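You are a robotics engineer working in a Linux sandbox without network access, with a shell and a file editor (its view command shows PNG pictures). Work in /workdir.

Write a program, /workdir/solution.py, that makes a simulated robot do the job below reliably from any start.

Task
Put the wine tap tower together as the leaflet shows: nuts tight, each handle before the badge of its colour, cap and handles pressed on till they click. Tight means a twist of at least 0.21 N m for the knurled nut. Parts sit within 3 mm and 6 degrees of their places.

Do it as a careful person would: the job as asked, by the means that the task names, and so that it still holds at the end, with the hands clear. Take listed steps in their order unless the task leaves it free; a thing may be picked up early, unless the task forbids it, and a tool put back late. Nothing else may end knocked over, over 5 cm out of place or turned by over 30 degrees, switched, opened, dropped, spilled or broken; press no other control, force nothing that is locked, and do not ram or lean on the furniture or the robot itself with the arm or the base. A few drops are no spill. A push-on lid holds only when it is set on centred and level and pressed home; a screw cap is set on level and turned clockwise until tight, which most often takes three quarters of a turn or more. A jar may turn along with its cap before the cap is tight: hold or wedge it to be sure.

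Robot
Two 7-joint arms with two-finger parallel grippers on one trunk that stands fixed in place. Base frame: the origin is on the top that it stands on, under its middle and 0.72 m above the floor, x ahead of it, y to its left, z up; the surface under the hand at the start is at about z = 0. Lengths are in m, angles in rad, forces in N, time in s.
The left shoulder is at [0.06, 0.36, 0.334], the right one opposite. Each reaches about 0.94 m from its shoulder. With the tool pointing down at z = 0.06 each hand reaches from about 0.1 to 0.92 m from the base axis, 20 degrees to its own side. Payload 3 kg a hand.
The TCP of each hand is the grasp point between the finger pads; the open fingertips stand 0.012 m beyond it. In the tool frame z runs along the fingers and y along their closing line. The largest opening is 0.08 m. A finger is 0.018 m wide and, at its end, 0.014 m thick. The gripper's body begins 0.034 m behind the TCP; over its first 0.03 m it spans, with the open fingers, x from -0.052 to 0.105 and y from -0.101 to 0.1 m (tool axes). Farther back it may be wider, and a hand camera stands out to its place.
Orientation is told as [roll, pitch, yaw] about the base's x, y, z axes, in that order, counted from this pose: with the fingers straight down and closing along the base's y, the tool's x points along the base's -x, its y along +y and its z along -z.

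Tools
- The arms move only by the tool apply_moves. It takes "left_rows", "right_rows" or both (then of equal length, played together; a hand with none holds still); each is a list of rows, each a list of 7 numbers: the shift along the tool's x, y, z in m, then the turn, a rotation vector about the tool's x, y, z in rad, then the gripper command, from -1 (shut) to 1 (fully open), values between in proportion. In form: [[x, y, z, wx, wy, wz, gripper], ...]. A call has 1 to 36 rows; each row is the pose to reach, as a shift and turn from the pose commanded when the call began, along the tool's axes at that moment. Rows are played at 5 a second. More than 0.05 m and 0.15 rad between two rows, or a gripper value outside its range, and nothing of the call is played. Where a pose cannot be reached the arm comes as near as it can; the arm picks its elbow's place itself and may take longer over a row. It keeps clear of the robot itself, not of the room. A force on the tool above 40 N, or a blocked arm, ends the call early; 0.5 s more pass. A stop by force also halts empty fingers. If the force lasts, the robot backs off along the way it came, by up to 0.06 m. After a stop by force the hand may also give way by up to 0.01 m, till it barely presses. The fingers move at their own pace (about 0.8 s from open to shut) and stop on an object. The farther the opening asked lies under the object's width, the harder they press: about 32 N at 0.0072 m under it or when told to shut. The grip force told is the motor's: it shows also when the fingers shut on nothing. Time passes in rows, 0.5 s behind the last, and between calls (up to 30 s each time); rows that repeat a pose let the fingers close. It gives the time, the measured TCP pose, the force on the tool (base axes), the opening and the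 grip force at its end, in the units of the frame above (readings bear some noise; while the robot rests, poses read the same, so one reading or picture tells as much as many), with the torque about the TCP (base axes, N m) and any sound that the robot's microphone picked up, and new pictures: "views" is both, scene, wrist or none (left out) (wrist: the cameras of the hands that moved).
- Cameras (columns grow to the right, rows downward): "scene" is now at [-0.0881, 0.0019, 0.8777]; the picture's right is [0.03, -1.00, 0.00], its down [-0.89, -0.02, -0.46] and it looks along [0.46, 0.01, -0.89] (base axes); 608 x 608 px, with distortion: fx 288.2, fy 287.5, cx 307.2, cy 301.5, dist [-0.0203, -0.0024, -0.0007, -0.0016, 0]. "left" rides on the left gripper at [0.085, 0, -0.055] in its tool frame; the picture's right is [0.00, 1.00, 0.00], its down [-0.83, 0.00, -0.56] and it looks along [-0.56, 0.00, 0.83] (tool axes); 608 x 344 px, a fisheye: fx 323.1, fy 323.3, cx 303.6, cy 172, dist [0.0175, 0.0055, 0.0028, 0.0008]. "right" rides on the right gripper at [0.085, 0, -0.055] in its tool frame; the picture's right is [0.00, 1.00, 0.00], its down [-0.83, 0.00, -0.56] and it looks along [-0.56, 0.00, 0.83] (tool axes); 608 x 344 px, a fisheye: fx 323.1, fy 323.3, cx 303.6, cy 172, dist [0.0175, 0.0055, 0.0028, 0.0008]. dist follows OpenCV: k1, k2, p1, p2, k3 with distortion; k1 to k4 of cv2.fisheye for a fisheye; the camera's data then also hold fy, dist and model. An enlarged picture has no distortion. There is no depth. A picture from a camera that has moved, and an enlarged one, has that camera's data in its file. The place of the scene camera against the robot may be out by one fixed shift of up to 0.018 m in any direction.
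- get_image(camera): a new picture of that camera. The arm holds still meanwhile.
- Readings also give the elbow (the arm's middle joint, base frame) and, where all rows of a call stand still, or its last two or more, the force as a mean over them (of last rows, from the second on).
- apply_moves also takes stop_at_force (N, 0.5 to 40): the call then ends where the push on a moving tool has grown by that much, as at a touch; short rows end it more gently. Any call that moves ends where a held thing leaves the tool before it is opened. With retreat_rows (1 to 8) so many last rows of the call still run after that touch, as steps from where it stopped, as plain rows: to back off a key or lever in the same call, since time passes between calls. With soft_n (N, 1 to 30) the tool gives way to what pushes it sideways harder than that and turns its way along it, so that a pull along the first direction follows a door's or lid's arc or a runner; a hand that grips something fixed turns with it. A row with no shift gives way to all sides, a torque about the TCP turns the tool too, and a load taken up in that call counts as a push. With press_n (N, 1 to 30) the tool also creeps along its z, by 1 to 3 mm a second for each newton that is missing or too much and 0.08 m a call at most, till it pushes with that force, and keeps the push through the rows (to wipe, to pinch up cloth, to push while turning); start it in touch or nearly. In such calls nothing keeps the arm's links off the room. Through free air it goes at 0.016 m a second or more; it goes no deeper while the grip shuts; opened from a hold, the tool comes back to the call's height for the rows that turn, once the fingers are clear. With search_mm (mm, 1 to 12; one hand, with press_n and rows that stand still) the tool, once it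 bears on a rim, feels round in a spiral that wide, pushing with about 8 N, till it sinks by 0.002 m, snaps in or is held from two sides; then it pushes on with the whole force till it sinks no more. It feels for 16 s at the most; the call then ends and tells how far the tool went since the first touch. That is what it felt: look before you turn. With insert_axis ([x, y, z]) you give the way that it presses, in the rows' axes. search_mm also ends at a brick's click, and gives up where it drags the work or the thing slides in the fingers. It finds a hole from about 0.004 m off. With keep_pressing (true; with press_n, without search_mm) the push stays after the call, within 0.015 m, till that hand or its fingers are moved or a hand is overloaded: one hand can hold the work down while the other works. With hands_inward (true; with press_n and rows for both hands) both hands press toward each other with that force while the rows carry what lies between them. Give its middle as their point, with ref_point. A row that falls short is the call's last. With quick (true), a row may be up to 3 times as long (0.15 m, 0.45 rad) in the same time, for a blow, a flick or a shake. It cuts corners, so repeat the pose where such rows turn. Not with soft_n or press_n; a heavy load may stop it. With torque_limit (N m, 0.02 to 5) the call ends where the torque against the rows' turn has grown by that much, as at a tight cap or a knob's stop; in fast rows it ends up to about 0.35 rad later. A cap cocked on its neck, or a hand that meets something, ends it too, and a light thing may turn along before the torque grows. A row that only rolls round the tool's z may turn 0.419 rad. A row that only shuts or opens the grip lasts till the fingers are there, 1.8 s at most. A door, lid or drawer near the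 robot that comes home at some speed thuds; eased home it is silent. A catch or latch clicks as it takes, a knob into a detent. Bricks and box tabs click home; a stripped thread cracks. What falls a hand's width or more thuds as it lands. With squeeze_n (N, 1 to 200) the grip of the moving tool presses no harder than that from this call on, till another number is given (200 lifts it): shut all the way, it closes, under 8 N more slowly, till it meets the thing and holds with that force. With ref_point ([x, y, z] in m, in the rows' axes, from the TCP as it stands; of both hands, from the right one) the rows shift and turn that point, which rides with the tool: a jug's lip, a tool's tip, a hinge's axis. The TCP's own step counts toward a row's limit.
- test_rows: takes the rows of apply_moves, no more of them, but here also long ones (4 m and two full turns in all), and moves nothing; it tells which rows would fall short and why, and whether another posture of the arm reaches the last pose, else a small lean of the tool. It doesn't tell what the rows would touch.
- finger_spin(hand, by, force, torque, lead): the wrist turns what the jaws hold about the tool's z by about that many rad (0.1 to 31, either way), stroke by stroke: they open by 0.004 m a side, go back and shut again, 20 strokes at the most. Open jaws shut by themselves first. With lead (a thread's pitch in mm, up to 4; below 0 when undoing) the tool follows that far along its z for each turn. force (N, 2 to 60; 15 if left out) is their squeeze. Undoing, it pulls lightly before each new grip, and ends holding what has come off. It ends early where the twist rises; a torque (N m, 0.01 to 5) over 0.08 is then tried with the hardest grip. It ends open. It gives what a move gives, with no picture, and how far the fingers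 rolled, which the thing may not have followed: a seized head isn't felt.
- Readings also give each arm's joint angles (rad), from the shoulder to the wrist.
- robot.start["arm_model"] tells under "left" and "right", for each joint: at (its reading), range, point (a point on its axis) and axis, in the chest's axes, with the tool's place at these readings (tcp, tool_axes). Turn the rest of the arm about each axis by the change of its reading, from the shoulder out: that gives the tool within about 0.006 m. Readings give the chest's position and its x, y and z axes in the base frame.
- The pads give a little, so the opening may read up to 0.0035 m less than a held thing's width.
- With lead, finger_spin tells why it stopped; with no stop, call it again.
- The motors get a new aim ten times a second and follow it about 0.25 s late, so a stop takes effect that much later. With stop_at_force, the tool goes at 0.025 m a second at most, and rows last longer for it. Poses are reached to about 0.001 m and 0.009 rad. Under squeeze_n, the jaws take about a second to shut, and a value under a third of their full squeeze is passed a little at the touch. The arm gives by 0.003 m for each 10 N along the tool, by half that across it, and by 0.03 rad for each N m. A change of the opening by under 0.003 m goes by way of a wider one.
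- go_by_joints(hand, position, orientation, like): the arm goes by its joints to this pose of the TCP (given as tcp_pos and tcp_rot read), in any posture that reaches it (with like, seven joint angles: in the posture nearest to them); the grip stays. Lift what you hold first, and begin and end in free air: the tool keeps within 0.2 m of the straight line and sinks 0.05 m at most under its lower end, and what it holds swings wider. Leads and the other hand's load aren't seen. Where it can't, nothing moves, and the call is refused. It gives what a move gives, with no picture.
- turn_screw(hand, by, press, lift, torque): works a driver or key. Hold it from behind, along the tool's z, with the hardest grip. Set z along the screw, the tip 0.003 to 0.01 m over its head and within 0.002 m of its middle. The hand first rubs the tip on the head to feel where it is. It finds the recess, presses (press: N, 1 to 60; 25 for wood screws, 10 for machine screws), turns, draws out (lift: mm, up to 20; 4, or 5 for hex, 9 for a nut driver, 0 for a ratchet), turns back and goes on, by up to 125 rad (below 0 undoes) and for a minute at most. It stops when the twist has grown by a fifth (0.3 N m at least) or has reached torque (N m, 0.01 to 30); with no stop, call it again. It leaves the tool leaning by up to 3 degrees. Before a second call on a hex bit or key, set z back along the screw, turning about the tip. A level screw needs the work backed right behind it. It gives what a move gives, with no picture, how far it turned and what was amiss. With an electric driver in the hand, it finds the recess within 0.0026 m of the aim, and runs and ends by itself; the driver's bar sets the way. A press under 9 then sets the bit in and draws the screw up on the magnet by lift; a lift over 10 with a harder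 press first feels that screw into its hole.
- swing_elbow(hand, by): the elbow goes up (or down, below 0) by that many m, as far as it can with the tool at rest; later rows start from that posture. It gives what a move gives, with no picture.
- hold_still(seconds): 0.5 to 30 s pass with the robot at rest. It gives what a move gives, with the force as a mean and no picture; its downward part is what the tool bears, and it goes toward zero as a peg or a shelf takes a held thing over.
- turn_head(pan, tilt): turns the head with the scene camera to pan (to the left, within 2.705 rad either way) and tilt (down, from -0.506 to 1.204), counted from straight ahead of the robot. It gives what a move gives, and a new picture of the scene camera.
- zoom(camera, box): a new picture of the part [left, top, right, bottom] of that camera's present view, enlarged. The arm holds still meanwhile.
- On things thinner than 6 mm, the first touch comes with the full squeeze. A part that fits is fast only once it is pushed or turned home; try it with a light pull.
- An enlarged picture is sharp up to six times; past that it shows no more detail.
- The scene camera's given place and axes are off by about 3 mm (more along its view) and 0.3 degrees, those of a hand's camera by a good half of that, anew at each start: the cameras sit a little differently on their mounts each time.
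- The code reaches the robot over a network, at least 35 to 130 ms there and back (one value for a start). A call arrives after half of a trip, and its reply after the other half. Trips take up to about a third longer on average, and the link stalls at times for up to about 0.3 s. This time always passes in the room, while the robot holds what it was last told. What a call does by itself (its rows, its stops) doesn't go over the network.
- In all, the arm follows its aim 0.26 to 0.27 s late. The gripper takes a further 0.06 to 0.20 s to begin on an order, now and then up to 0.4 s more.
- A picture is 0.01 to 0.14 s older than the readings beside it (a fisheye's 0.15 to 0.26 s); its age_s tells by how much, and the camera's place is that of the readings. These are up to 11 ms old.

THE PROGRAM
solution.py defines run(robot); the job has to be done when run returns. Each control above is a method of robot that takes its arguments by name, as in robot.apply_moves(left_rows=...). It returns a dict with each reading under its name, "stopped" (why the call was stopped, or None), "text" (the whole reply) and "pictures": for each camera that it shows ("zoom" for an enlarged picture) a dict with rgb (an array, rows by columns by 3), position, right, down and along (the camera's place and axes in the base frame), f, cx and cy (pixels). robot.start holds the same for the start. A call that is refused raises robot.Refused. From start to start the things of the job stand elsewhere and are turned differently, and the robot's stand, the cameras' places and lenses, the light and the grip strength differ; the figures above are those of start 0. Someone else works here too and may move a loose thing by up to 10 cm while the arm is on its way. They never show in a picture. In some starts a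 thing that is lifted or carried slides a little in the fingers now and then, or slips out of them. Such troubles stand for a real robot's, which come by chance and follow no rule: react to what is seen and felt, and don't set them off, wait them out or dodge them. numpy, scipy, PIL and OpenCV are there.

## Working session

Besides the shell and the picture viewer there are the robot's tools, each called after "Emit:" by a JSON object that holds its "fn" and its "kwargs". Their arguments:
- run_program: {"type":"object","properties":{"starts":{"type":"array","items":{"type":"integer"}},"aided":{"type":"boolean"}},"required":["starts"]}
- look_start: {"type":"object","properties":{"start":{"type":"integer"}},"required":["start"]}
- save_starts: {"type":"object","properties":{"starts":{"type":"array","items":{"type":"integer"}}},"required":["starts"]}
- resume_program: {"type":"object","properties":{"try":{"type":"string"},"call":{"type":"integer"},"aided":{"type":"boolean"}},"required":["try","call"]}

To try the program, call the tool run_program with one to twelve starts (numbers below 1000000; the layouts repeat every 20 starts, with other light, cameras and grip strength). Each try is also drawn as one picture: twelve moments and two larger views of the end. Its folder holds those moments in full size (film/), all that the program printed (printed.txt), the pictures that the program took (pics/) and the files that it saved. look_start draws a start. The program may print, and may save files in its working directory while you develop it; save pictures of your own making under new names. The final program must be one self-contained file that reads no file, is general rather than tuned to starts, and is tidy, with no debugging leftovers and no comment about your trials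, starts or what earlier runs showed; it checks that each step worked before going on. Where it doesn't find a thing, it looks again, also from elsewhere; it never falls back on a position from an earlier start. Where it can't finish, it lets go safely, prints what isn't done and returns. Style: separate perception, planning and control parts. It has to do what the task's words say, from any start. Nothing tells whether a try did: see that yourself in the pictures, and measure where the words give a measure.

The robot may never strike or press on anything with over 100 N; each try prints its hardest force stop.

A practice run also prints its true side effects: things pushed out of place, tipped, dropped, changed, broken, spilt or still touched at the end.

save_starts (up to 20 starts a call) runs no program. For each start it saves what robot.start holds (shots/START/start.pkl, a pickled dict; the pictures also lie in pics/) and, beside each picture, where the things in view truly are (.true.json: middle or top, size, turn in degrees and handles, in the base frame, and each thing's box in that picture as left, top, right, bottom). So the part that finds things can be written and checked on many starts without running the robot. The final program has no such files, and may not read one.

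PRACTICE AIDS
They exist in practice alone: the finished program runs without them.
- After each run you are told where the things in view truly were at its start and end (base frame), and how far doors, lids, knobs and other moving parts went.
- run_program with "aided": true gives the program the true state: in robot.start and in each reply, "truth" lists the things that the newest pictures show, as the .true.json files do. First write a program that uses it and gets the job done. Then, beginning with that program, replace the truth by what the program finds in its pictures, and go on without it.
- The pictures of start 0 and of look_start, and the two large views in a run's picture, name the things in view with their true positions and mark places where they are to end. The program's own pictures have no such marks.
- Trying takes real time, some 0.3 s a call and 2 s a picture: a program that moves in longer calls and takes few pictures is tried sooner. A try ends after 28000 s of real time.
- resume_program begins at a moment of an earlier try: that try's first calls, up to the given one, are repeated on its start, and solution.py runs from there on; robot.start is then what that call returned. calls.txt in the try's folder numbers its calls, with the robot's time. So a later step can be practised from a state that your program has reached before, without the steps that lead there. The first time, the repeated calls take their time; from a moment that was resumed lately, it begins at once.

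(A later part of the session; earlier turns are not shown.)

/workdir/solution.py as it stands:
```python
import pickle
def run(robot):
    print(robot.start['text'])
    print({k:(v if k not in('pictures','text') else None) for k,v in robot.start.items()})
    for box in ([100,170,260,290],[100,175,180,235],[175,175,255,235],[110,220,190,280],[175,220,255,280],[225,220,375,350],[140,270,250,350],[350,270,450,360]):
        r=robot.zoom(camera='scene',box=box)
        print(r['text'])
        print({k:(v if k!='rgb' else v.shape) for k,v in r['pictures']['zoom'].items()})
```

View /workdir/runs/002_start0/pics/001_zoom.png

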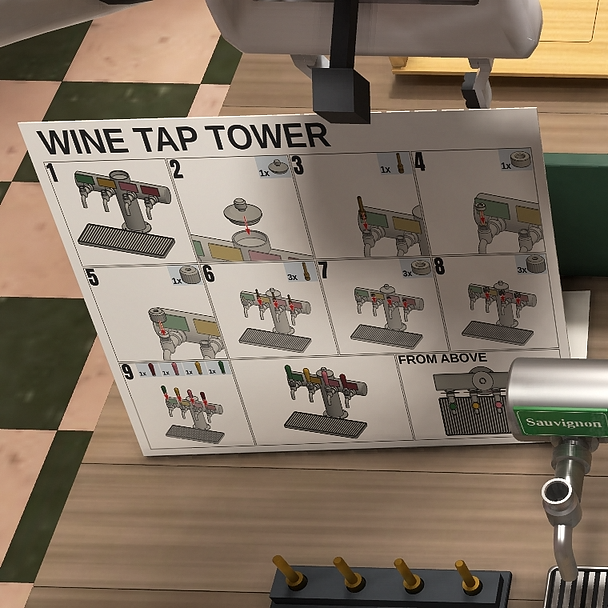

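View /workdir/runs/002_start0/pics/006_zoom.png

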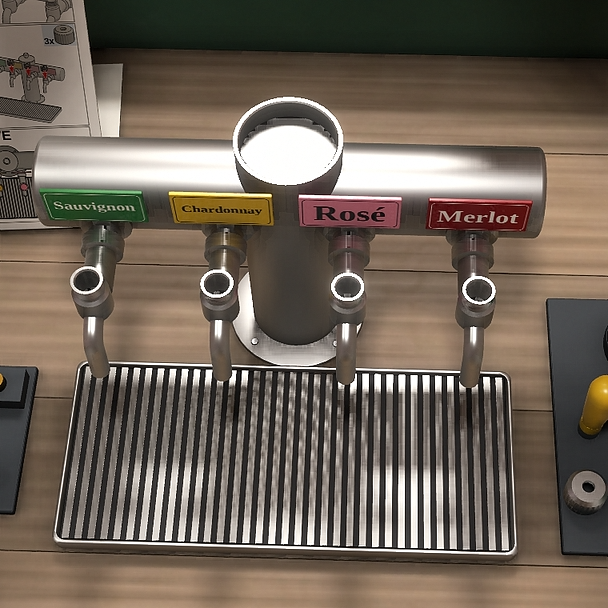

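View /workdir/runs/002_start0/pics/007_zoom.png

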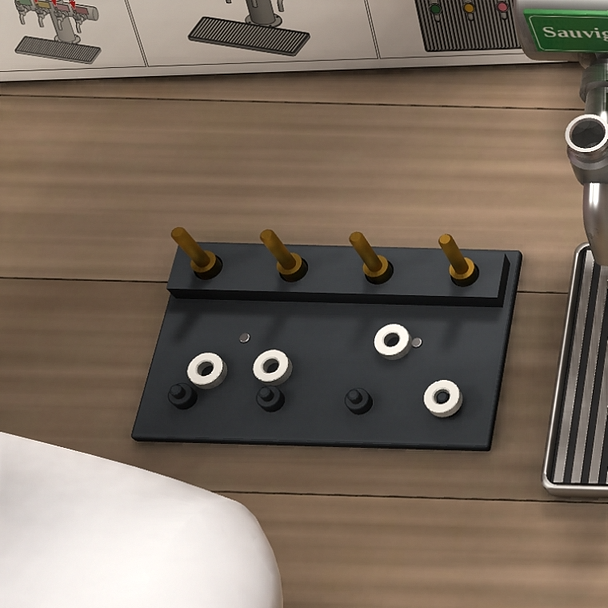

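View /workdir/runs/002_start0/pics/008_zoom.png

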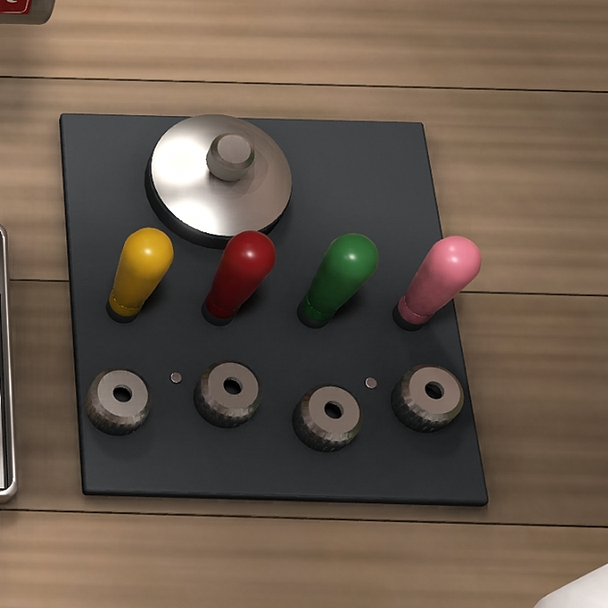

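View /workdir/runs/002_start0/film.png

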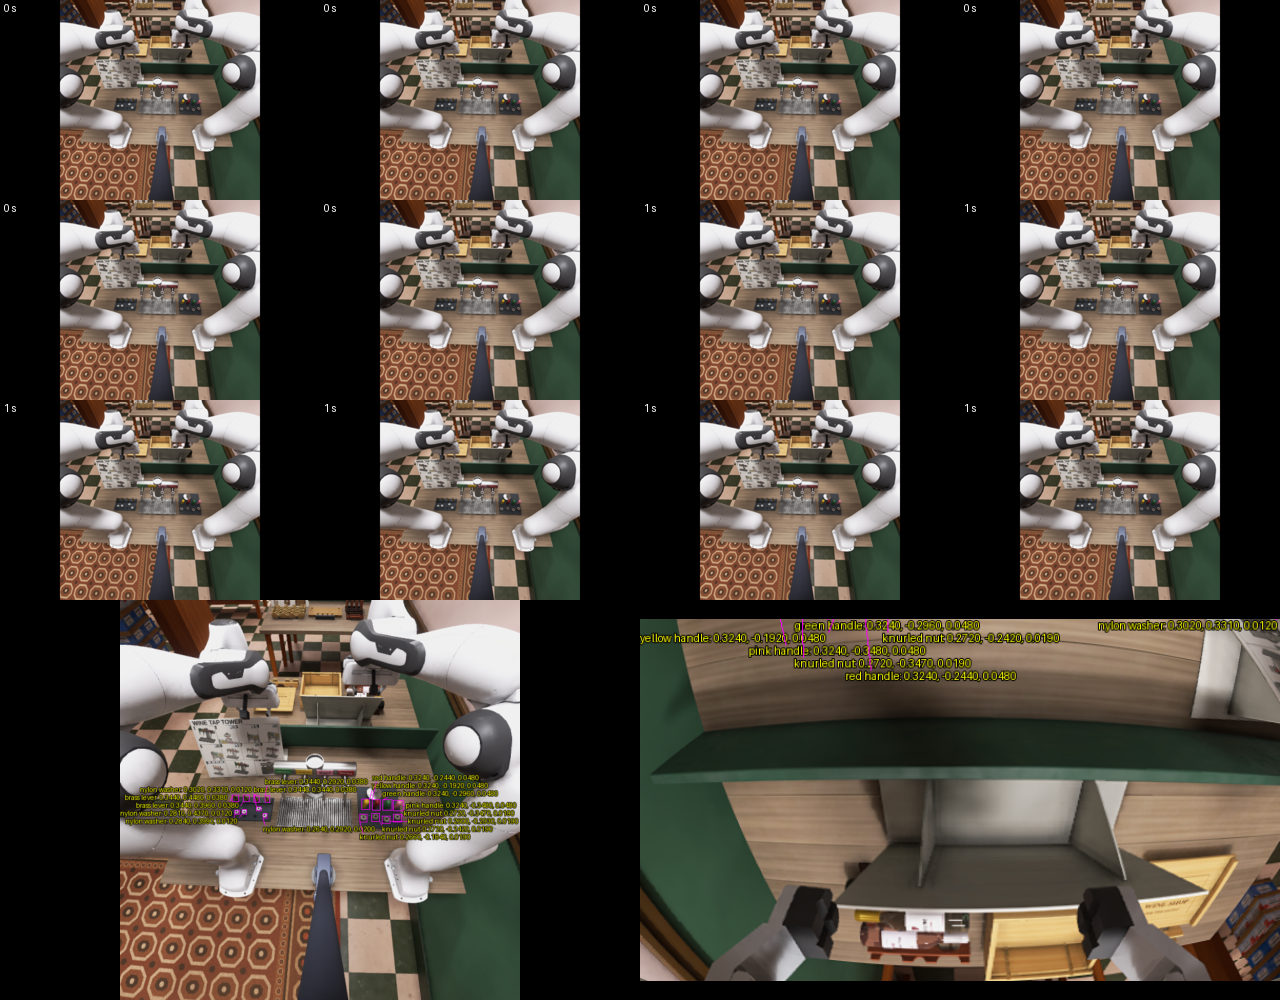

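View /workdir/runs/002_start0/pics/002_zoom.png

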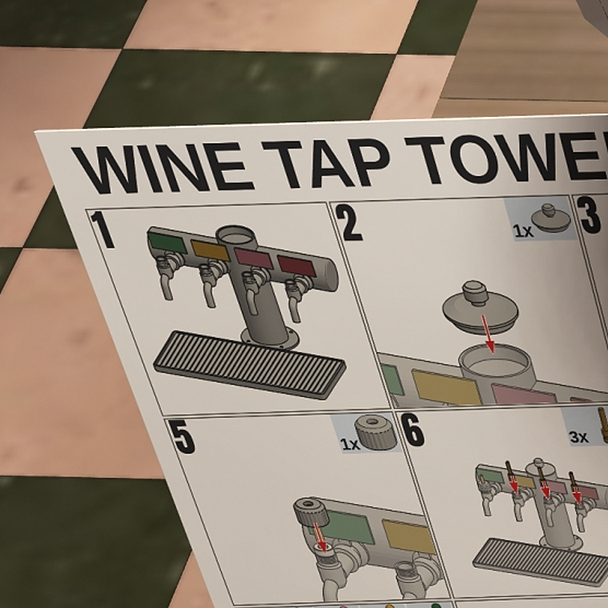

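View /workdir/runs/002_start0/pics/003_zoom.png

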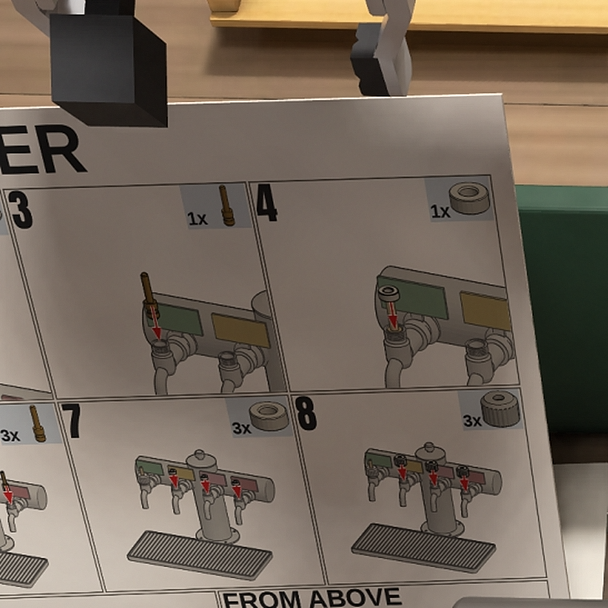

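```bash
cd /workdir; cat > mont.py <<'EOF'
import sys, numpy as np
from PIL import Image, ImageDraw
def mont(ims,cols,out,labels=None,scale=1):
    ims=[Image.fromarray(i) if isinstance(i,np.ndarray) else (Image.open(i).convert('RGB') if isinstance(i,str) else i) for i in ims]
    if scale!=1: ims=[i.resize((int(i.width*scale),int(i.height*scale)),Image.LANCZOS) for i in ims]
    w=max(i.width for i in ims);h=max(i.height for i in ims)
    rows=(len(ims)+cols-1)//cols
    M=Image.new('RGB',(w*cols,h*rows))
    for k,i in enumerate(ims):
        M.paste(i,((k%cols)*w,(k//cols)*h))
        if labels: ImageDraw.Draw(M).text(((k%cols)*w+3,(k//cols)*h+3),str(labels[k]),fill=(255,255,0))
    M.save(out)
if __name__=='__main__':
    import os
    out=sys.argv[1];cols=int(sys.argv[2]);sc=float(sys.argv[3]);f=sys.argv[4:]
    mont(f,cols,out,[os.path.basename(x) for x in f],sc)
EOF
python3 - <<'EOF'
import pickle, numpy as np, json
from mont import mont
ims=[]
for s in range(20):
    d=pickle.load(open(f'shots/{s}/start.pkl','rb'))
    p=d['pictures']['scene']
    ims.append(p['rgb'][150:400,90:520])
    t=json.load(open(f'shots/{s}/pics/000_scene.true.json'))['things']
    print(s,np.round(p['position'],3),d['head pan, tilt'],d['left_tcp_pos'],d['right_tcp_pos'],d['left_tcp_rot'], round(p['f']))
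    for n in ['lever','washer','nut','handle']:
        print('    ',n,[(tuple(x['centre']),int(x['yaw'])) for x in t if n in x['name']])
    print('    other',[x for x in t if not any(n in x['name'] for n in ['lever','washer','nut','handle'])])
mont(ims,4,'/tmp/m.png',list(range(20)))
EOF
```

```text
0 [-0.088  0.002  0.878] [0.026, 1.093] [0.5493, 0.2799, 0.3736] [0.6378, -0.1514, 0.4121] [0.0, 0.0, 0.0] 288
     lever [((0.344, 0.448, 0.038), -90), ((0.344, 0.396, 0.038), -90), ((0.344, 0.344, 0.038), -90), ((0.344, 0.292, 0.038), -90)]
     washer [((0.281, 0.437, 0.012), -94), ((0.284, 0.399, 0.012), -91), ((0.302, 0.331, 0.012), -107), ((0.264, 0.292, 0.02), -90)]
     nut [((0.266, -0.184, 0.019), -88), ((0.272, -0.242, 0.019), -94), ((0.26, -0.293, 0.019), -84), ((0.272, -0.347, 0.019), -85)]
     handle [((0.324, -0.296, 0.048), -90), ((0.324, -0.192, 0.048), -90), ((0.324, -0.348, 0.048), -90), ((0.324, -0.244, 0.048), -90)]
    other []
1 [-0.091  0.002  0.875] [0.026, 1.131] [0.5888, 0.3508, 0.3527] [0.63, -0.2293, 0.4441] [0.0, 0.0, 0.0] 304
     lever [((0.344, 0.448, 0.038), -90), ((0.344, 0.396, 0.038), -90), ((0.344, 0.344, 0.038), -90), ((0.344, 0.292, 0.038), -90)]
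     washer [((0.284, 0.447, 0.012), -85), ((0.301, 0.337, 0.012), -108), ((0.306, 0.297, 0.012), -76), ((0.264, 0.292, 0.02), -90)]
     nut [((0.233, -0.186, 0.019), -89), ((0.262, -0.241, 0.019), -92), ((0.249, -0.296, 0.019), -85), ((0.259, -0.352, 0.019), -64)]
     handle [((0.324, -0.296, 0.048), -90), ((0.324, -0.192, 0.048), -90), ((0.324, -0.348, 0.048), -90), ((0.324, -0.244, 0.048), -90)]
    other []
2 [-0.083  0.006  0.882] [0.073, 1.033] [0.5933, 0.367, 0.4477] [0.5158, -0.1486, 0.4393] [0.002, 0.0, 0.0] 293
     lever [((0.344, 0.448, 0.038), -90), ((0.344, 0.396, 0.038), -90), ((0.344, 0.344, 0.038), -90), ((0.344, 0.292, 0.038), -90)]
     washer [((0.3, 0.39, 0.012), -89), ((0.264, 0.396, 0.02), -90), ((0.304, 0.333, 0.012), -52), ((0.264, 0.292, 0.02), -90)]
     nut [((0.244, -0.192, 0.019), -90), ((0.24, -0.246, 0.019), -92), ((0.244, -0.299, 0.019), -85), ((0.24, -0.356, 0.019), -87)]
     handle [((0.324, -0.296, 0.048), -90), ((0.324, -0.192, 0.048), -90), ((0.324, -0.348, 0.048), -90), ((0.324, -0.244, 0.048), -90)]
    other []
3 [-0.088  0.001  0.878] [0.017, 1.094] [0.5616, 0.2815, 0.4511] [0.6517, -0.213, 0.3665] [0.0, 0.0, 0.0] 266
     lever [((0.344, 0.448, 0.038), -90), ((0.344, 0.396, 0.038), -90), ((0.344, 0.344, 0.038), -90), ((0.344, 0.292, 0.038), -90)]
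     washer [((0.302, 0.39, 0.012), -100), ((0.264, 0.396, 0.02), -90), ((0.302, 0.334, 0.012), -96), ((0.264, 0.292, 0.02), -90)]
     nut [((0.263, -0.187, 0.019), -95), ((0.256, -0.243, 0.019), -90), ((0.244, -0.296, 0.019), -90), ((0.26, -0.35, 0.019), -79)]
     handle [((0.324, -0.296, 0.048), -90), ((0.324, -0.192, 0.048), -90), ((0.324, -0.348, 0.048), -90), ((0.324, -0.244, 0.048), -90)]
    other []
4 [-0.089  0.003  0.877] [0.038, 1.101] [0.5071, 0.3681, 0.3864] [0.6066, -0.1856, 0.4501] [0.0, 0.0, 0.0] 266
     lever [((0.344, 0.448, 0.038), -90), ((0.344, 0.396, 0.038), -90), ((0.344, 0.344, 0.038), -90), ((0.344, 0.292, 0.038), -90)]
     washer [((0.301, 0.404, 0.012), -80), ((0.264, 0.396, 0.02), -90), ((0.297, 0.355, 0.012), -83), ((0.298, 0.306, 0.012), -85)]
     nut [((0.265, -0.19, 0.019), -83), ((0.246, -0.244, 0.019), -87), ((0.244, -0.296, 0.019), -90), ((0.235, -0.358, 0.019), -89)]
     handle [((0.324, -0.296, 0.048), -90), ((0.324, -0.192, 0.048), -90), ((0.324, -0.348, 0.048), -90), ((0.324, -0.244, 0.048), -90)]
    other []
5 [-0.088  0.01   0.878] [0.131, 1.089] [0.5194, 0.2725, 0.3686] [0.4822, -0.1873, 0.3886] [0.0, 0.0, 0.0] 271
     lever [((0.344, 0.448, 0.038), -90), ((0.344, 0.396, 0.038), -90), ((0.344, 0.344, 0.038), -90), ((0.344, 0.292, 0.038), -90)]
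     washer [((0.307, 0.436, 0.012), -120), ((0.307, 0.337, 0.012), -97), ((0.266, 0.329, 0.016), -87), ((0.264, 0.292, 0.02), -90)]
     nut [((0.257, -0.196, 0.019), -89), ((0.244, -0.244, 0.019), -90), ((0.249, -0.297, 0.019), -94), ((0.257, -0.358, 0.019), -84)]
     handle [((0.324, -0.296, 0.048), -90), ((0.324, -0.192, 0.048), -90), ((0.324, -0.348, 0.048), -90), ((0.324, -0.244, 0.048), -90)]
    other []
6 [-0.096  0.01   0.872] [0.152, 1.178] [0.4707, 0.3363, 0.3838] [0.6163, -0.197, 0.4274] [0.0, 0.0, 0.0] 290
     lever [((0.344, 0.448, 0.038), -90), ((0.344, 0.396, 0.038), -90), ((0.344, 0.344, 0.038), -90), ((0.344, 0.292, 0.038), -90)]
     washer [((0.292, 0.433, 0.012), -83), ((0.304, 0.39, 0.012), -97), ((0.293, 0.345, 0.012), -89), ((0.294, 0.305, 0.012), -94)]
     nut [((0.257, -0.197, 0.019), -92), ((0.266, -0.246, 0.019), -91), ((0.25, -0.295, 0.019), -87), ((0.251, -0.351, 0.019), -105)]
     handle [((0.324, -0.296, 0.048), -90), ((0.324, -0.192, 0.048), -90), ((0.324, -0.348, 0.048), -90), ((0.324, -0.244, 0.048), -90)]
    other []
7 [-0.089  0.004  0.877] [0.058, 1.105] [0.4189, 0.297, 0.3499] [0.6529, -0.2156, 0.3837] [0.0, 0.0, 0.0] 270
     lever [((0.344, 0.448, 0.038), -90), ((0.344, 0.396, 0.038), -90), ((0.344, 0.344, 0.038), -90), ((0.344, 0.292, 0.038), -90)]
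     washer [((0.276, 0.432, 0.012), -91), ((0.302, 0.359, 0.012), -101), ((0.264, 0.344, 0.02), -90), ((0.307, 0.31, 0.012), -69)]
     nut [((0.266, -0.181, 0.019), -93), ((0.237, -0.237, 0.019), -88), ((0.242, -0.292, 0.019), -99), ((0.26, -0.347, 0.019), -92)]
     handle [((0.324, -0.296, 0.048), -90), ((0.324, -0.192, 0.048), -90), ((0.324, -0.348, 0.048), -90), ((0.324, -0.244, 0.048), -90)]
    other []
8 [-0.089  0.004  0.877] [0.065, 1.105] [0.5884, 0.2962, 0.4029] [0.6286, -0.1891, 0.3646] [0.0, 0.0, 0.0] 318
     lever [((0.344, 0.448, 0.038), -90), ((0.344, 0.396, 0.038), -90), ((0.344, 0.344, 0.038), -90), ((0.344, 0.292, 0.038), -90)]
     washer [((0.304, 0.438, 0.012), -88), ((0.3, 0.393, 0.012), -99), ((0.28, 0.339, 0.012), -88), ((0.264, 0.292, 0.02), -90)]
     nut [((0.237, -0.181, 0.019), -94), ((0.252, -0.243, 0.019), -96), ((0.237, -0.295, 0.019), -88), ((0.248, -0.351, 0.019), -90)]
     handle [((0.324, -0.296, 0.048), -90), ((0.324, -0.192, 0.048), -90), ((0.324, -0.348, 0.048), -90), ((0.324, -0.244, 0.048), -90)]
    other []
9 [-0.091  0.009  0.876] [0.126, 1.119] [0.4644, 0.2421, 0.4539] [0.6404, -0.1831, 0.4465] [0.0, 0.0, 0.0] 272
     lever [((0.344, 0.448, 0.038), -90), ((0.344, 0.396, 0.038), -90), ((0.344, 0.344, 0.038), -90), ((0.344, 0.292, 0.038), -90)]
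     washer [((0.309, 0.422, 0.012), -94), ((0.301, 0.315, 0.012), -81), ((0.303, 0.355, 0.012), -91), ((0.264, 0.292, 0.02), -90)]
     nut [((0.252, -0.187, 0.019), -85), ((0.249, -0.243, 0.019), -87), ((0.239, -0.294, 0.019), -84), ((0.241, -0.354, 0.019), -87)]
     handle [((0.324, -0.296, 0.048), -90), ((0.324, -0.192, 0.048), -90), ((0.324, -0.348, 0.048), -90), ((0.324, -0.244, 0.048), -90)]
    other []
10 [-0.084 -0.     0.881] [-0.003, 1.044] [0.4402, 0.2689, 0.4283] [0.479, -0.0769, 0.434] [0.0, 0.0, 0.0] 266
     lever [((0.344, 0.448, 0.038), -90), ((0.344, 0.396, 0.038), -90), ((0.344, 0.344, 0.038), -90), ((0.344, 0.292, 0.038), -90)]
     washer [((0.309, 0.44, 0.012), -103), ((0.299, 0.391, 0.012), -95), ((0.308, 0.336, 0.012), -109), ((0.264, 0.31, 0.012), -89)]
     nut [((0.253, -0.19, 0.019), -109), ((0.245, -0.248, 0.019), -88), ((0.236, -0.297, 0.019), -86), ((0.252, -0.353, 0.019), -97)]
     handle [((0.324, -0.296, 0.048), -90), ((0.324, -0.192, 0.048), -90), ((0.324, -0.348, 0.048), -90), ((0.324, -0.244, 0.048), -90)]
    other []
11 [-0.098  0.002  0.87 ] [0.024, 1.201] [0.5129, 0.3784, 0.3998] [0.5662, -0.1715, 0.3891] [0.0, 0.0, 0.0] 310
     lever [((0.344, 0.448, 0.038), -90), ((0.344, 0.396, 0.038), -90), ((0.344, 0.344, 0.038), -90), ((0.344, 0.292, 0.038), -90)]
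     washer [((0.264, 0.448, 0.02), -90), ((0.282, 0.384, 0.012), -82), ((0.264, 0.344, 0.02), -90), ((0.302, 0.336, 0.012), -87)]
     nut [((0.26, -0.191, 0.019), -101), ((0.244, -0.244, 0.019), -90), ((0.271, -0.293, 0.019), -86), ((0.252, -0.348, 0.019), -87)]
     handle [((0.324, -0.296, 0.048), -90), ((0.324, -0.192, 0.048), -90), ((0.324, -0.348, 0.048), -90), ((0.324, -0.244, 0.048), -90)]
    other []
12 [-0.09   0.003  0.876] [0.044, 1.11] [0.6018, 0.3267, 0.3751] [0.5193, -0.1443, 0.3994] [0.0, 0.0, 0.0] 290
     lever [((0.344, 0.448, 0.038), -90), ((0.344, 0.396, 0.038), -90), ((0.344, 0.344, 0.038), -90), ((0.344, 0.292, 0.038), -90)]
     washer [((0.3, 0.409, 0.012), -81), ((0.264, 0.396, 0.02), -90), ((0.307, 0.303, 0.012), -108), ((0.312, 0.351, 0.012), -90)]
     nut [((0.274, -0.183, 0.019), -92), ((0.254, -0.236, 0.019), -80), ((0.249, -0.292, 0.019), -86), ((0.237, -0.348, 0.019), -82)]
     handle [((0.324, -0.296, 0.048), -90), ((0.324, -0.192, 0.048), -90), ((0.324, -0.348, 0.048), -90), ((0.324, -0.244, 0.048), -90)]
    other []
13 [-0.089  0.004  0.877] [0.059, 1.103] [0.4552, 0.3158, 0.4376] [0.5637, -0.164, 0.3885] [0.0, 0.0, 0.0] 284
     lever [((0.344, 0.448, 0.038), -90), ((0.344, 0.396, 0.038), -90), ((0.344, 0.344, 0.038), -90), ((0.344, 0.292, 0.038), -90)]
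     washer [((0.297, 0.445, 0.012), -95), ((0.279, 0.393, 0.016), -99), ((0.264, 0.344, 0.02), -90), ((0.303, 0.329, 0.012), -93)]
     nut [((0.244, -0.192, 0.019), -90), ((0.244, -0.244, 0.019), -90), ((0.267, -0.296, 0.019), -96), ((0.276, -0.346, 0.019), -93)]
     handle [((0.324, -0.296, 0.048), -90), ((0.324, -0.192, 0.048), -90), ((0.324, -0.348, 0.048), -90), ((0.324, -0.244, 0.048), -90)]
    other []
14 [-0.087  0.005  0.878] [0.065, 1.08] [0.569, 0.2958, 0.4422] [0.5288, -0.1829, 0.4108] [0.0, 0.0, 0.0] 324
     lever [((0.344, 0.448, 0.038), -90), ((0.344, 0.396, 0.038), -90), ((0.344, 0.344, 0.038), -90), ((0.344, 0.292, 0.038), -90)]
     washer [((0.302, 0.442, 0.012), -83), ((0.306, 0.364, 0.012), -77), ((0.264, 0.344, 0.02), -90), ((0.287, 0.296, 0.012), -79)]
     nut [((0.278, -0.194, 0.019), -94), ((0.258, -0.244, 0.019), -96), ((0.244, -0.296, 0.019), -90), ((0.271, -0.345, 0.019), -87)]
     handle [((0.324, -0.296, 0.048), -90), ((0.324, -0.192, 0.048), -90), ((0.324, -0.348, 0.048), -90), ((0.324, -0.244, 0.048), -90)]
    other []
15 [-0.089  0.004  0.877] [0.063, 1.107] [0.4658, 0.2948, 0.4165] [0.4802, -0.0684, 0.3735] [0.0, 0.0, 0.0] 324
     lever [((0.344, 0.448, 0.038), -90), ((0.344, 0.396, 0.038), -90), ((0.344, 0.344, 0.038), -90), ((0.344, 0.292, 0.038), -90)]
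     washer [((0.307, 0.372, 0.012), -92), ((0.302, 0.412, 0.012), -101), ((0.299, 0.302, 0.012), -89), ((0.264, 0.292, 0.02), -90)]
     nut [((0.264, -0.189, 0.019), -83), ((0.25, -0.239, 0.019), -84), ((0.247, -0.295, 0.019), -86), ((0.257, -0.345, 0.019), -95)]
     handle [((0.324, -0.296, 0.048), -90), ((0.324, -0.192, 0.048), -90), ((0.324, -0.348, 0.048), -90), ((0.324, -0.244, 0.048), -90)]
    other []
16 [-0.089 -0.001  0.877] [-0.014, 1.107] [0.4976, 0.351, 0.3708] [0.602, -0.1599, 0.4352] [0.0, 0.0, 0.0] 262
     lever [((0.344, 0.448, 0.038), -90), ((0.344, 0.396, 0.038), -90), ((0.344, 0.344, 0.038), -90), ((0.344, 0.292, 0.038), -90)]
     washer [((0.3, 0.436, 0.012), -105), ((0.308, 0.383, 0.012), -96), ((0.264, 0.344, 0.02), -90), ((0.278, 0.296, 0.016), -74)]
     nut [((0.24, -0.186, 0.019), -77), ((0.241, -0.245, 0.019), -94), ((0.244, -0.296, 0.019), -90), ((0.27, -0.358, 0.019), -87)]
     handle [((0.324, -0.296, 0.048), -90), ((0.324, -0.192, 0.048), -90), ((0.324, -0.348, 0.048), -90), ((0.324, -0.244, 0.048), -90)]
    other []
17 [-0.09   0.006  0.876] [0.093, 1.117] [0.5804, 0.3292, 0.3912] [0.48, -0.0692, 0.432] [0.0, 0.0, 0.0] 309
     lever [((0.344, 0.448, 0.038), -90), ((0.344, 0.396, 0.038), -90), ((0.344, 0.344, 0.038), -90), ((0.344, 0.292, 0.038), -90)]
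     washer [((0.308, 0.381, 0.012), -75), ((0.264, 0.396, 0.02), -90), ((0.303, 0.301, 0.012), -73), ((0.264, 0.292, 0.02), -90)]
     nut [((0.234, -0.194, 0.019), -91), ((0.234, -0.244, 0.019), -92), ((0.259, -0.293, 0.019), -88), ((0.249, -0.356, 0.019), -75)]
     handle [((0.324, -0.296, 0.048), -90), ((0.324, -0.192, 0.048), -90), ((0.324, -0.348, 0.048), -90), ((0.324, -0.244, 0.048), -90)]
    other []
18 [-0.079  0.006  0.886] [0.075, 0.981] [0.542, 0.2918, 0.4145] [0.5806, -0.1217, 0.4079] [0.0, 0.0, 0.0] 328
     lever [((0.344, 0.448, 0.038), -90), ((0.344, 0.396, 0.038), -90), ((0.344, 0.344, 0.038), -90), ((0.344, 0.292, 0.038), -90)]
     washer [((0.3, 0.416, 0.012), -81), ((0.3, 0.363, 0.012), -92), ((0.264, 0.344, 0.02), -90), ((0.308, 0.304, 0.012), -76)]
     nut [((0.242, -0.189, 0.019), -87), ((0.268, -0.241, 0.019), -88), ((0.244, -0.296, 0.019), -90), ((0.27, -0.355, 0.019), -66)]
     handle [((0.324, -0.296, 0.048), -90), ((0.324, -0.192, 0.048), -90), ((0.324, -0.348, 0.048), -90), ((0.324, -0.244, 0.048), -90)]
    other []
19 [-0.083  0.006  0.882] [0.077, 1.028] [0.5604, 0.3882, 0.424] [0.6672, -0.1666, 0.4515] [0.0, 0.0, 0.0] 284
     lever [((0.344, 0.448, 0.038), -90), ((0.344, 0.396, 0.038), -90), ((0.344, 0.344, 0.038), -90), ((0.344, 0.292, 0.038), -90)]
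     washer [((0.294, 0.447, 0.012), -95), ((0.277, 0.402, 0.016), -59), ((0.3, 0.298, 0.012), -100), ((0.264, 0.292, 0.02), -90)]
     nut [((0.275, -0.189, 0.019), -104), ((0.254, -0.24, 0.019), -91), ((0.239, -0.299, 0.019), -88), ((0.244, -0.348, 0.019), -90)]
     handle [((0.324, -0.296, 0.048), -90), ((0.324, -0.192, 0.048), -90), ((0.324, -0.348, 0.048), -90), ((0.324, -0.244, 0.048), -90)]
    other []
```

View /tmp/m.png

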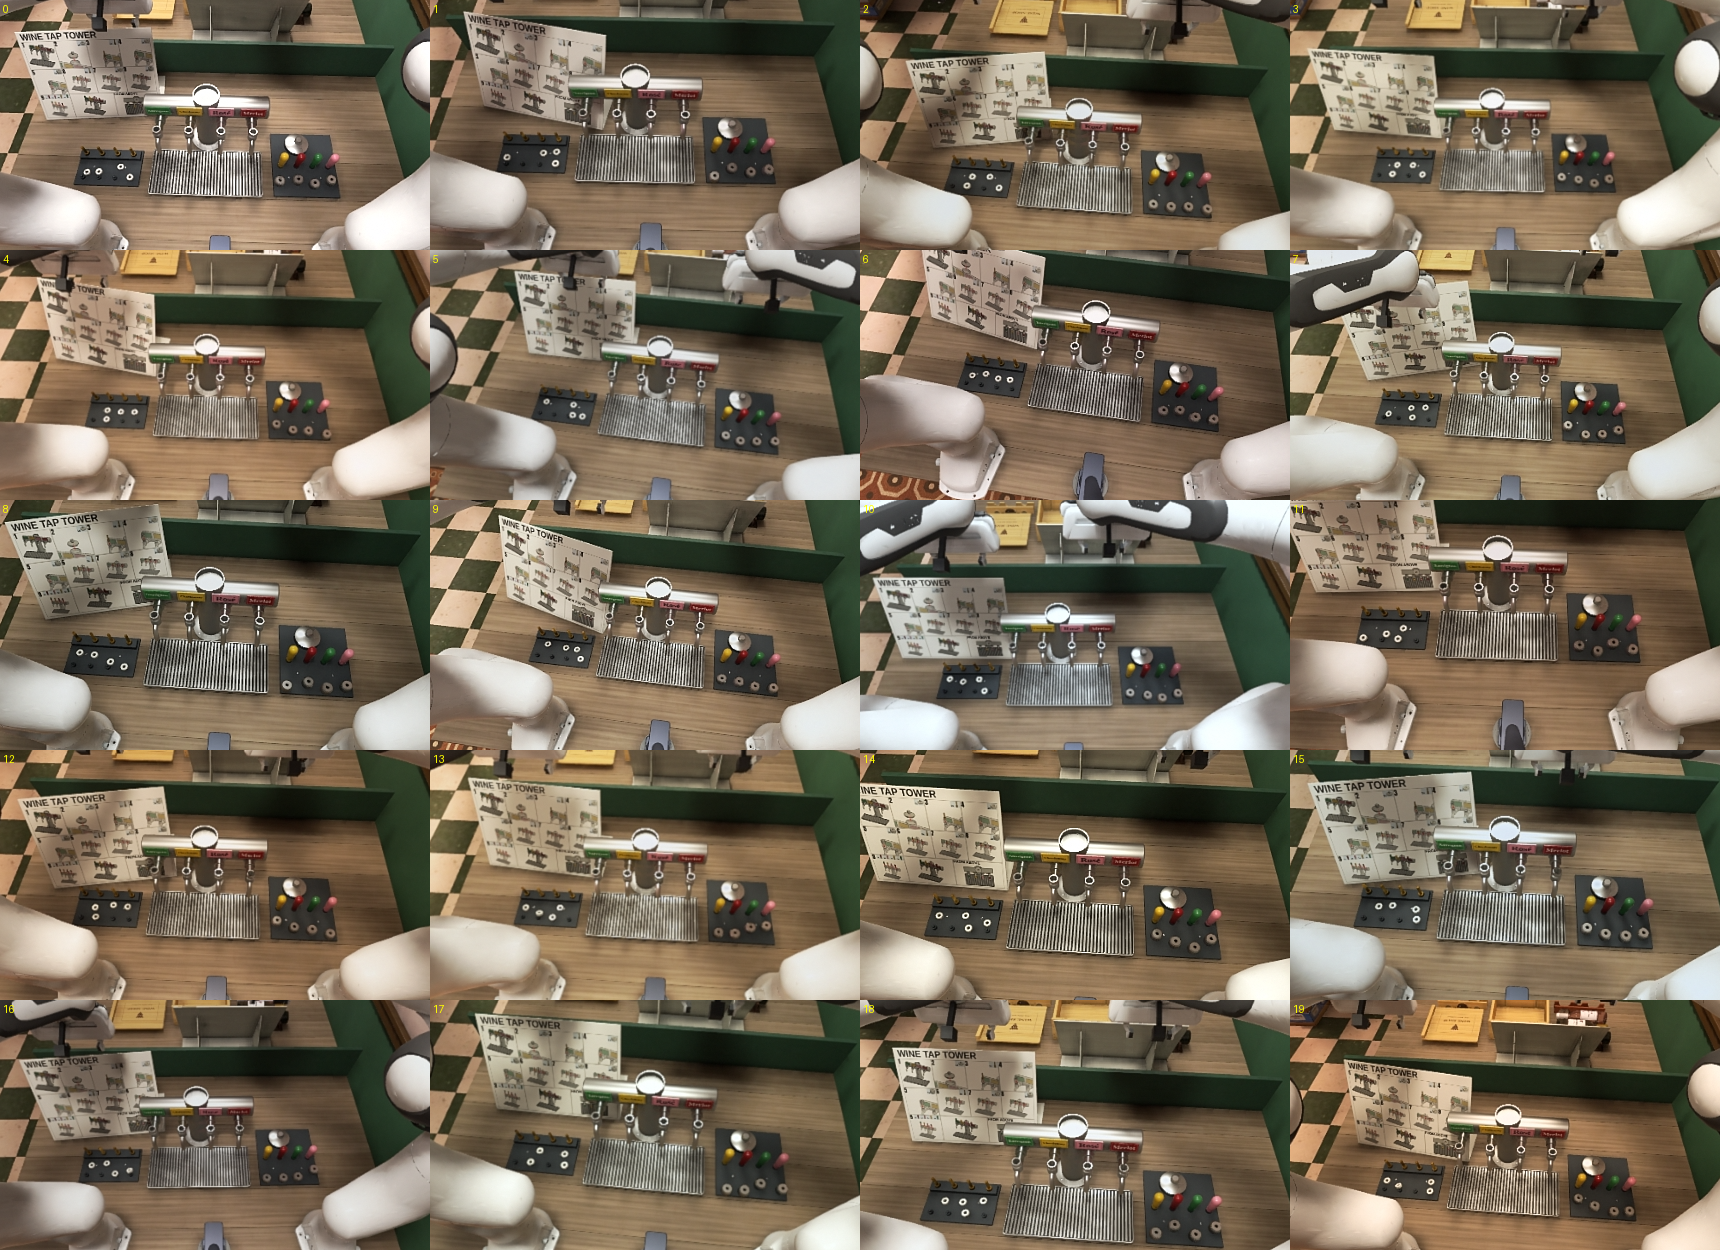

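```bash
mkdir -p /workdir/dev; cd /workdir; cat > dev/base.py <<'EOF'
import math, pickle, time
import numpy as np, cv2
from scipy.spatial.transform import Rotation as Rot
DOWN = np.diag([-1.0, 1.0, -1.0])
def orient(roll=0.0, pitch=0.0, yaw=0.0):
    return Rot.from_euler('xyz', [roll, pitch, yaw]).as_matrix() @ DOWN
def gcmd(w): return float(np.clip(w/0.04-1,-1,1))
class Bot:
    def __init__(s, robot):
        s.r=robot; s.st=dict(robot.start); s.n=0; s.pics=[]
        s.grip={h:gcmd(s.st[h+'_width']) for h in('left','right')}
        for h in s.grip:
            if s.st[h+'_grasp_force']>3: s.grip[h]=-1
    def up(s,res):
        s.st.update(res); return res
    def pos(s,h): return np.array(s.st[h+'_tcp_pos'])
    def R(s,h): return orient(*s.st[h+'_tcp_rot'])
    def show(s,h,tag=''):
        st=s.st
        print(f"{tag:14s} t={st['clock']:.1f} p={st[h+'_tcp_pos']} r={st[h+'_tcp_rot']} F={st[h+'_contact_force']} T={st[h+'_wrist_torque']} w={st[h+'_width']} g={st[h+'_grasp_force']} stop={st['stopped']}")
    def rows(s,h,p=None,R=None,w=None,step=0.04,astep=0.12,hold=0):
        p0,R0=s.pos(h),s.R(h)
        p=p0 if p is None else np.array(p,float); R=R0 if R is None else R
        if w is not None: s.grip[h]=gcmd(w)
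        d=R0.T@(p-p0); rv=Rot.from_matrix(R0.T@R).as_rotvec()
        n=max(1,math.ceil(np.linalg.norm(d)/step),math.ceil(np.linalg.norm(rv)/astep))
        rows=[[*map(float,d*k/n),*map(float,rv*k/n),s.grip[h]] for k in range(1,n+1)]
        return rows+[rows[-1]]*hold
    def go(s,h,p=None,R=None,w=None,step=0.04,astep=0.12,hold=0,**kw):
        rows=s.rows(h,p,R,w,step,astep,hold)
        while len(rows)>36:
            s.up(s.r.apply_moves(**{h+'_rows':rows[:30]},views='none',**kw))
            if s.st['stopped']: return s.st
            rows=s.rows(h,p,R,w,step,astep,hold)
        return s.up(s.r.apply_moves(**{h+'_rows':rows},views='none',**kw))
    def pic(s,cam,name=None,box=None):
        res=s.r.get_image(camera=cam) if box is None else s.r.zoom(camera=cam,box=[int(b) for b in box])
        p=res['pictures'][cam if box is None else 'zoom']
        if name:
            q=dict(p); q['st']={k:v for k,v in s.st.items() if k not in('pictures','arm_model')}; q['truth']=res.get('truth')
            pickle.dump(q,open(name+'.pkl','wb')); cv2.imwrite(name+'.png',p['rgb'][...,::-1])
        return p
def project(p,X):
    X=np.asarray(X,float); d=X-p['position']
    x,y,z=d@p['right'],d@p['down'],d@p['along']
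    m=p.get('model'); fy=p.get('fy',p['f'])
    if m=='fisheye':
        r=np.hypot(x,y)+1e-12; t=np.arctan2(r,z); k=p['dist']
        td=t*(1+k[0]*t**2+k[1]*t**4+k[2]*t**6+k[3]*t**8)
        a,b=x/r*td,y/r*td
    else:
        a,b=x/z,y/z
        if m:
            k1,k2,p1,p2,k3=p['dist']; r2=a*a+b*b; g=1+k1*r2+k2*r2**2+k3*r2**3
            a,b=a*g+2*p1*a*b+p2*(r2+2*a*a),b*g+p1*(r2+2*b*b)+2*p2*a*b
    return np.stack([p['cx']+p['f']*a,p['cy']+fy*b],-1)
def ray(p,uv):
    uv=np.asarray(uv,float); a=(uv[...,0]-p['cx'])/p['f']; b=(uv[...,1]-p['cy'])/p.get('fy',p['f'])
    m=p.get('model')
    if m=='fisheye':
        td=np.hypot(a,b)+1e-12; t=td.copy(); k=p['dist']
        for _ in range(10): t=td/(1+k[0]*t**2+k[1]*t**4+k[2]*t**6+k[3]*t**8)
        x,y,z=a/td*np.sin(t),b/td*np.sin(t),np.cos(t)
    else:
        x,y=a,b
        if m:
            k1,k2,p1,p2,k3=p['dist']
            for _ in range(10):
                r2=x*x+y*y; g=1+k1*r2+k2*r2**2+k3*r2**3
                x,y=(a-2*p1*x*y-p2*(r2+2*x*x))/g,(b-p1*(r2+2*y*y)-2*p2*x*y)/g
        z=np.ones_like(x)
    d=x[...,None]*p['right']+y[...,None]*p['down']+z[...,None]*p['along']
    return d/np.linalg.norm(d,axis=-1,keepdims=True)
def onz(p,uv,z):
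    d=ray(p,uv); return p['position']+d*((z-p['position'][2])/d[...,2])[...,None]
def tri(obs):
    A=np.zeros((3,3));b=np.zeros(3)
    for p,uv in obs:
        d=ray(p,uv);M=np.eye(3)-np.outer(d,d);A+=M;b+=M@p['position']
    X=np.linalg.solve(A,b)
    return X,[float(np.linalg.norm(project(p,X)-uv)) for p,uv in obs]
EOF
cat > dev/mk.sh <<'EOF'
#!/bin/bash
cd /workdir; cat dev/base.py "$@" > solution.py
EOF
chmod +x dev/mk.sh
cat > dev/e1.py <<'EOF'
def run(robot):
    b=Bot(robot)
    b.go('right',[0.40,-0.30,0.40],orient()); b.show('right')
    b.go('left',[0.36,0.15,0.42],orient()); b.show('left')
    b.pic('left','a1')
    b.go('left',[0.28,0.05,0.40],orient()); b.show('left')
    b.pic('left','a2')
    b.go('left',[0.18,0.15,0.32],orient(0,-0.5,0)); b.show('left')
    b.pic('left','a3')
    b.go('left',[0.25,0.35,0.30],orient()); b.show('left')
    b.go('left',[0.30,0.37,0.14],orient()); b.show('left')
    b.pic('left','a4')
    b.go('right',[0.30,-0.27,0.19],orient()); b.show('right')
    b.pic('right','a5')
    b.pic('scene','a6')
    print(b.st['text'])
EOF
dev/mk.sh dev/e1.py
```

```text
(no output)
```

Emit:
{"fn": "run_program", "kwargs": {"starts": [5], "aided": true}}

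```text
start 5: the program ran to its end; ended at 13 s after 13 calls; force stops 0; side effects: none; picture: runs/003_start5/film.png
truly, at the start (base frame, m): brass lever middle [0.344, 0.448, 0.038], turned -90.0 degrees; nylon washer middle [0.307, 0.436, 0.012], turned -120.0 degrees; brass lever middle [0.344, 0.396, 0.038], turned -90.0 degrees; nylon washer middle [0.307, 0.337, 0.012], turned -97.0 degrees; brass lever middle [0.344, 0.344, 0.038], turned -90.0 degrees; nylon washer middle [0.266, 0.329, 0.016], turned -87.0 degrees; brass lever middle [0.344, 0.292, 0.038], turned -90.0 degrees; nylon washer middle [0.264, 0.292, 0.02], turned -90.0 degrees; knurled nut middle [0.257, -0.196, 0.019], turned -89.0 degrees; green handle middle [0.324, -0.296, 0.048], turned -90.0 degrees; knurled nut middle [0.244, -0.244, 0.019], turned -90.0 degrees; yellow handle middle [0.324, -0.192, 0.048], turned -90.0 degrees; knurled nut middle [0.249, -0.297, 0.019], turned -94.0 degrees; pink handle middle [0.324, -0.348, 0.048], turned -90.0 degrees; knurled nut middle [0.257, -0.358, 0.019], turned -84.0 degrees; red handle middle [0.324, -0.244, 0.048], turned -90.0 degrees
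truly, at the end (base frame, m): brass lever middle [0.344, 0.448, 0.038], turned -90.0 degrees; nylon washer middle [0.307, 0.436, 0.012], turned -120.0 degrees; brass lever middle [0.344, 0.396, 0.038], turned -90.0 degrees; nylon washer middle [0.307, 0.337, 0.012], turned -97.0 degrees; brass lever middle [0.344, 0.344, 0.038], turned -90.0 degrees; nylon washer middle [0.266, 0.329, 0.016], turned -87.0 degrees; brass lever middle [0.344, 0.292, 0.038], turned -90.0 degrees; nylon washer middle [0.264, 0.292, 0.02], turned -90.0 degrees; knurled nut middle [0.257, -0.196, 0.019], turned -89.0 degrees; green handle middle [0.324, -0.296, 0.048], turned -90.0 degrees; knurled nut middle [0.244, -0.244, 0.019], turned -90.0 degrees; yellow handle middle [0.324, -0.192, 0.048], turned -90.0 degrees; knurled nut middle [0.249, -0.297, 0.019], turned -94.0 degrees; pink handle middle [0.324, -0.348, 0.048], turned -90.0 degrees; knurled nut middle [0.257, -0.358, 0.019], turned -84.0 degrees; red handle middle [0.324, -0.244, 0.048], turned -90.0 degrees
               t=1.8 p=[0.3994, -0.299, 0.3986] r=[0.002, 0.0, 0.0] F=[0.0, 1.3, -0.5] T=[-0.01, -0.04, 0.05] w=0.0802 g=0.1 stop=None
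               t=3.6 p=[0.359, 0.1515, 0.4202] r=[0.001, -0.004, 0.0] F=[0.2, -0.4, 0.2] T=[0.02, 0.02, -0.02] w=0.08 g=0.0 stop=None
               t=5.4 p=[0.2807, 0.0481, 0.4001] r=[0.0, 0.0, 0.0] F=[0.0, -0.6, 0.5] T=[0.01, 0.02, 0.04] w=0.08 g=0.1 stop=None
               t=7.5 p=[0.1794, 0.1521, 0.3222] r=[0.002, -0.501, 0.0] F=[-0.1, 0.4, 0.2] T=[0.0, 0.01, 0.04] w=0.08 g=0.0 stop=None
               t=8.5 p=[0.1803, 0.153, 0.3225] r=[-0.002, -0.487, 0.002] F=[0.2, 0.0, -0.1] T=[-0.02, 0.02, 0.03] w=0.08 g=0.2 stop=None
               t=9.3 p=[0.1811, 0.1541, 0.3214] r=[0.0, -0.487, 0.002] F=[0.6, 0.4, -0.6] T=[0.04, -0.01, -0.01] w=0.08 g=0.0 stop=None
               t=12.4 p=[0.3004, -0.2702, 0.1908] r=[-0.004, -0.004, 0.0] F=[-0.3, 0.0, 0.3] T=[0.0, -0.01, 0.0] w=0.0802 g=0.0 stop=None
clock: 12.4
left_tcp_pos: [0.181, 0.1542, 0.3214]
left_tcp_rot: [0.0, -0.487, 0.002]
left_contact_force: [-0.8, 0.6, -0.6]
left_wrist_torque: [0.03, -0.01, -0.01]
left_width: 0.08
left_grasp_force: 0.0
left_joint angles: [0.478, -1.728, 0.897, 3.035, 0.656, 1.379, 0.562]
left_elbow: [-0.2562, 0.4482, 0.3367]
right_tcp_pos: [0.3004, -0.2702, 0.1908]
right_tcp_rot: [-0.004, -0.004, 0.0]
right_contact_force: [-0.3, 0.0, 0.3]
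right_wrist_torque: [0.0, -0.01, 0.0]
right_width: 0.0802
right_grasp_force: 0.0
right_joint angles: [-0.532, -1.34, 1.18, 3.033, 1.157, 1.379, -0.431]
right_elbow: [-0.1599, -0.1418, 0.4368]
right joints allow a turn about the tool's z of: [1.571, -3.142]
chest position: [-0.0002, 0.0001, 0.334]
chest axes: [[1.0, 0.0, 0.0], [0.0, 1.0, 0.0], [0.0, 0.0, 1.0]]
head pan, tilt: [0.131, 1.089]
```

```bash
cd /workdir; ls runs/003_start5; cat runs/003_start5/calls.txt; python3 mont.py /tmp/m.png 2 1 runs/003_start5/a[1235].png
```

```text
a1.pkl
a1.png
a2.pkl
a2.png
a3.pkl
a3.png
a4.pkl
a4.png
a5.pkl
a5.png
a6.pkl
a6.png
calls.txt
film
film.png
pics
printed.txt
solution.py
1 1.8 s apply_moves
2 3.6 s apply_moves
3 3.8 s get_image
4 5.4 s apply_moves
5 5.5 s get_image
6 7.5 s apply_moves
7 7.6 s get_image
8 8.5 s apply_moves
9 9.3 s apply_moves
10 9.4 s get_image
11 12.4 s apply_moves
12 12.5 s get_image
13 12.7 s get_image
```

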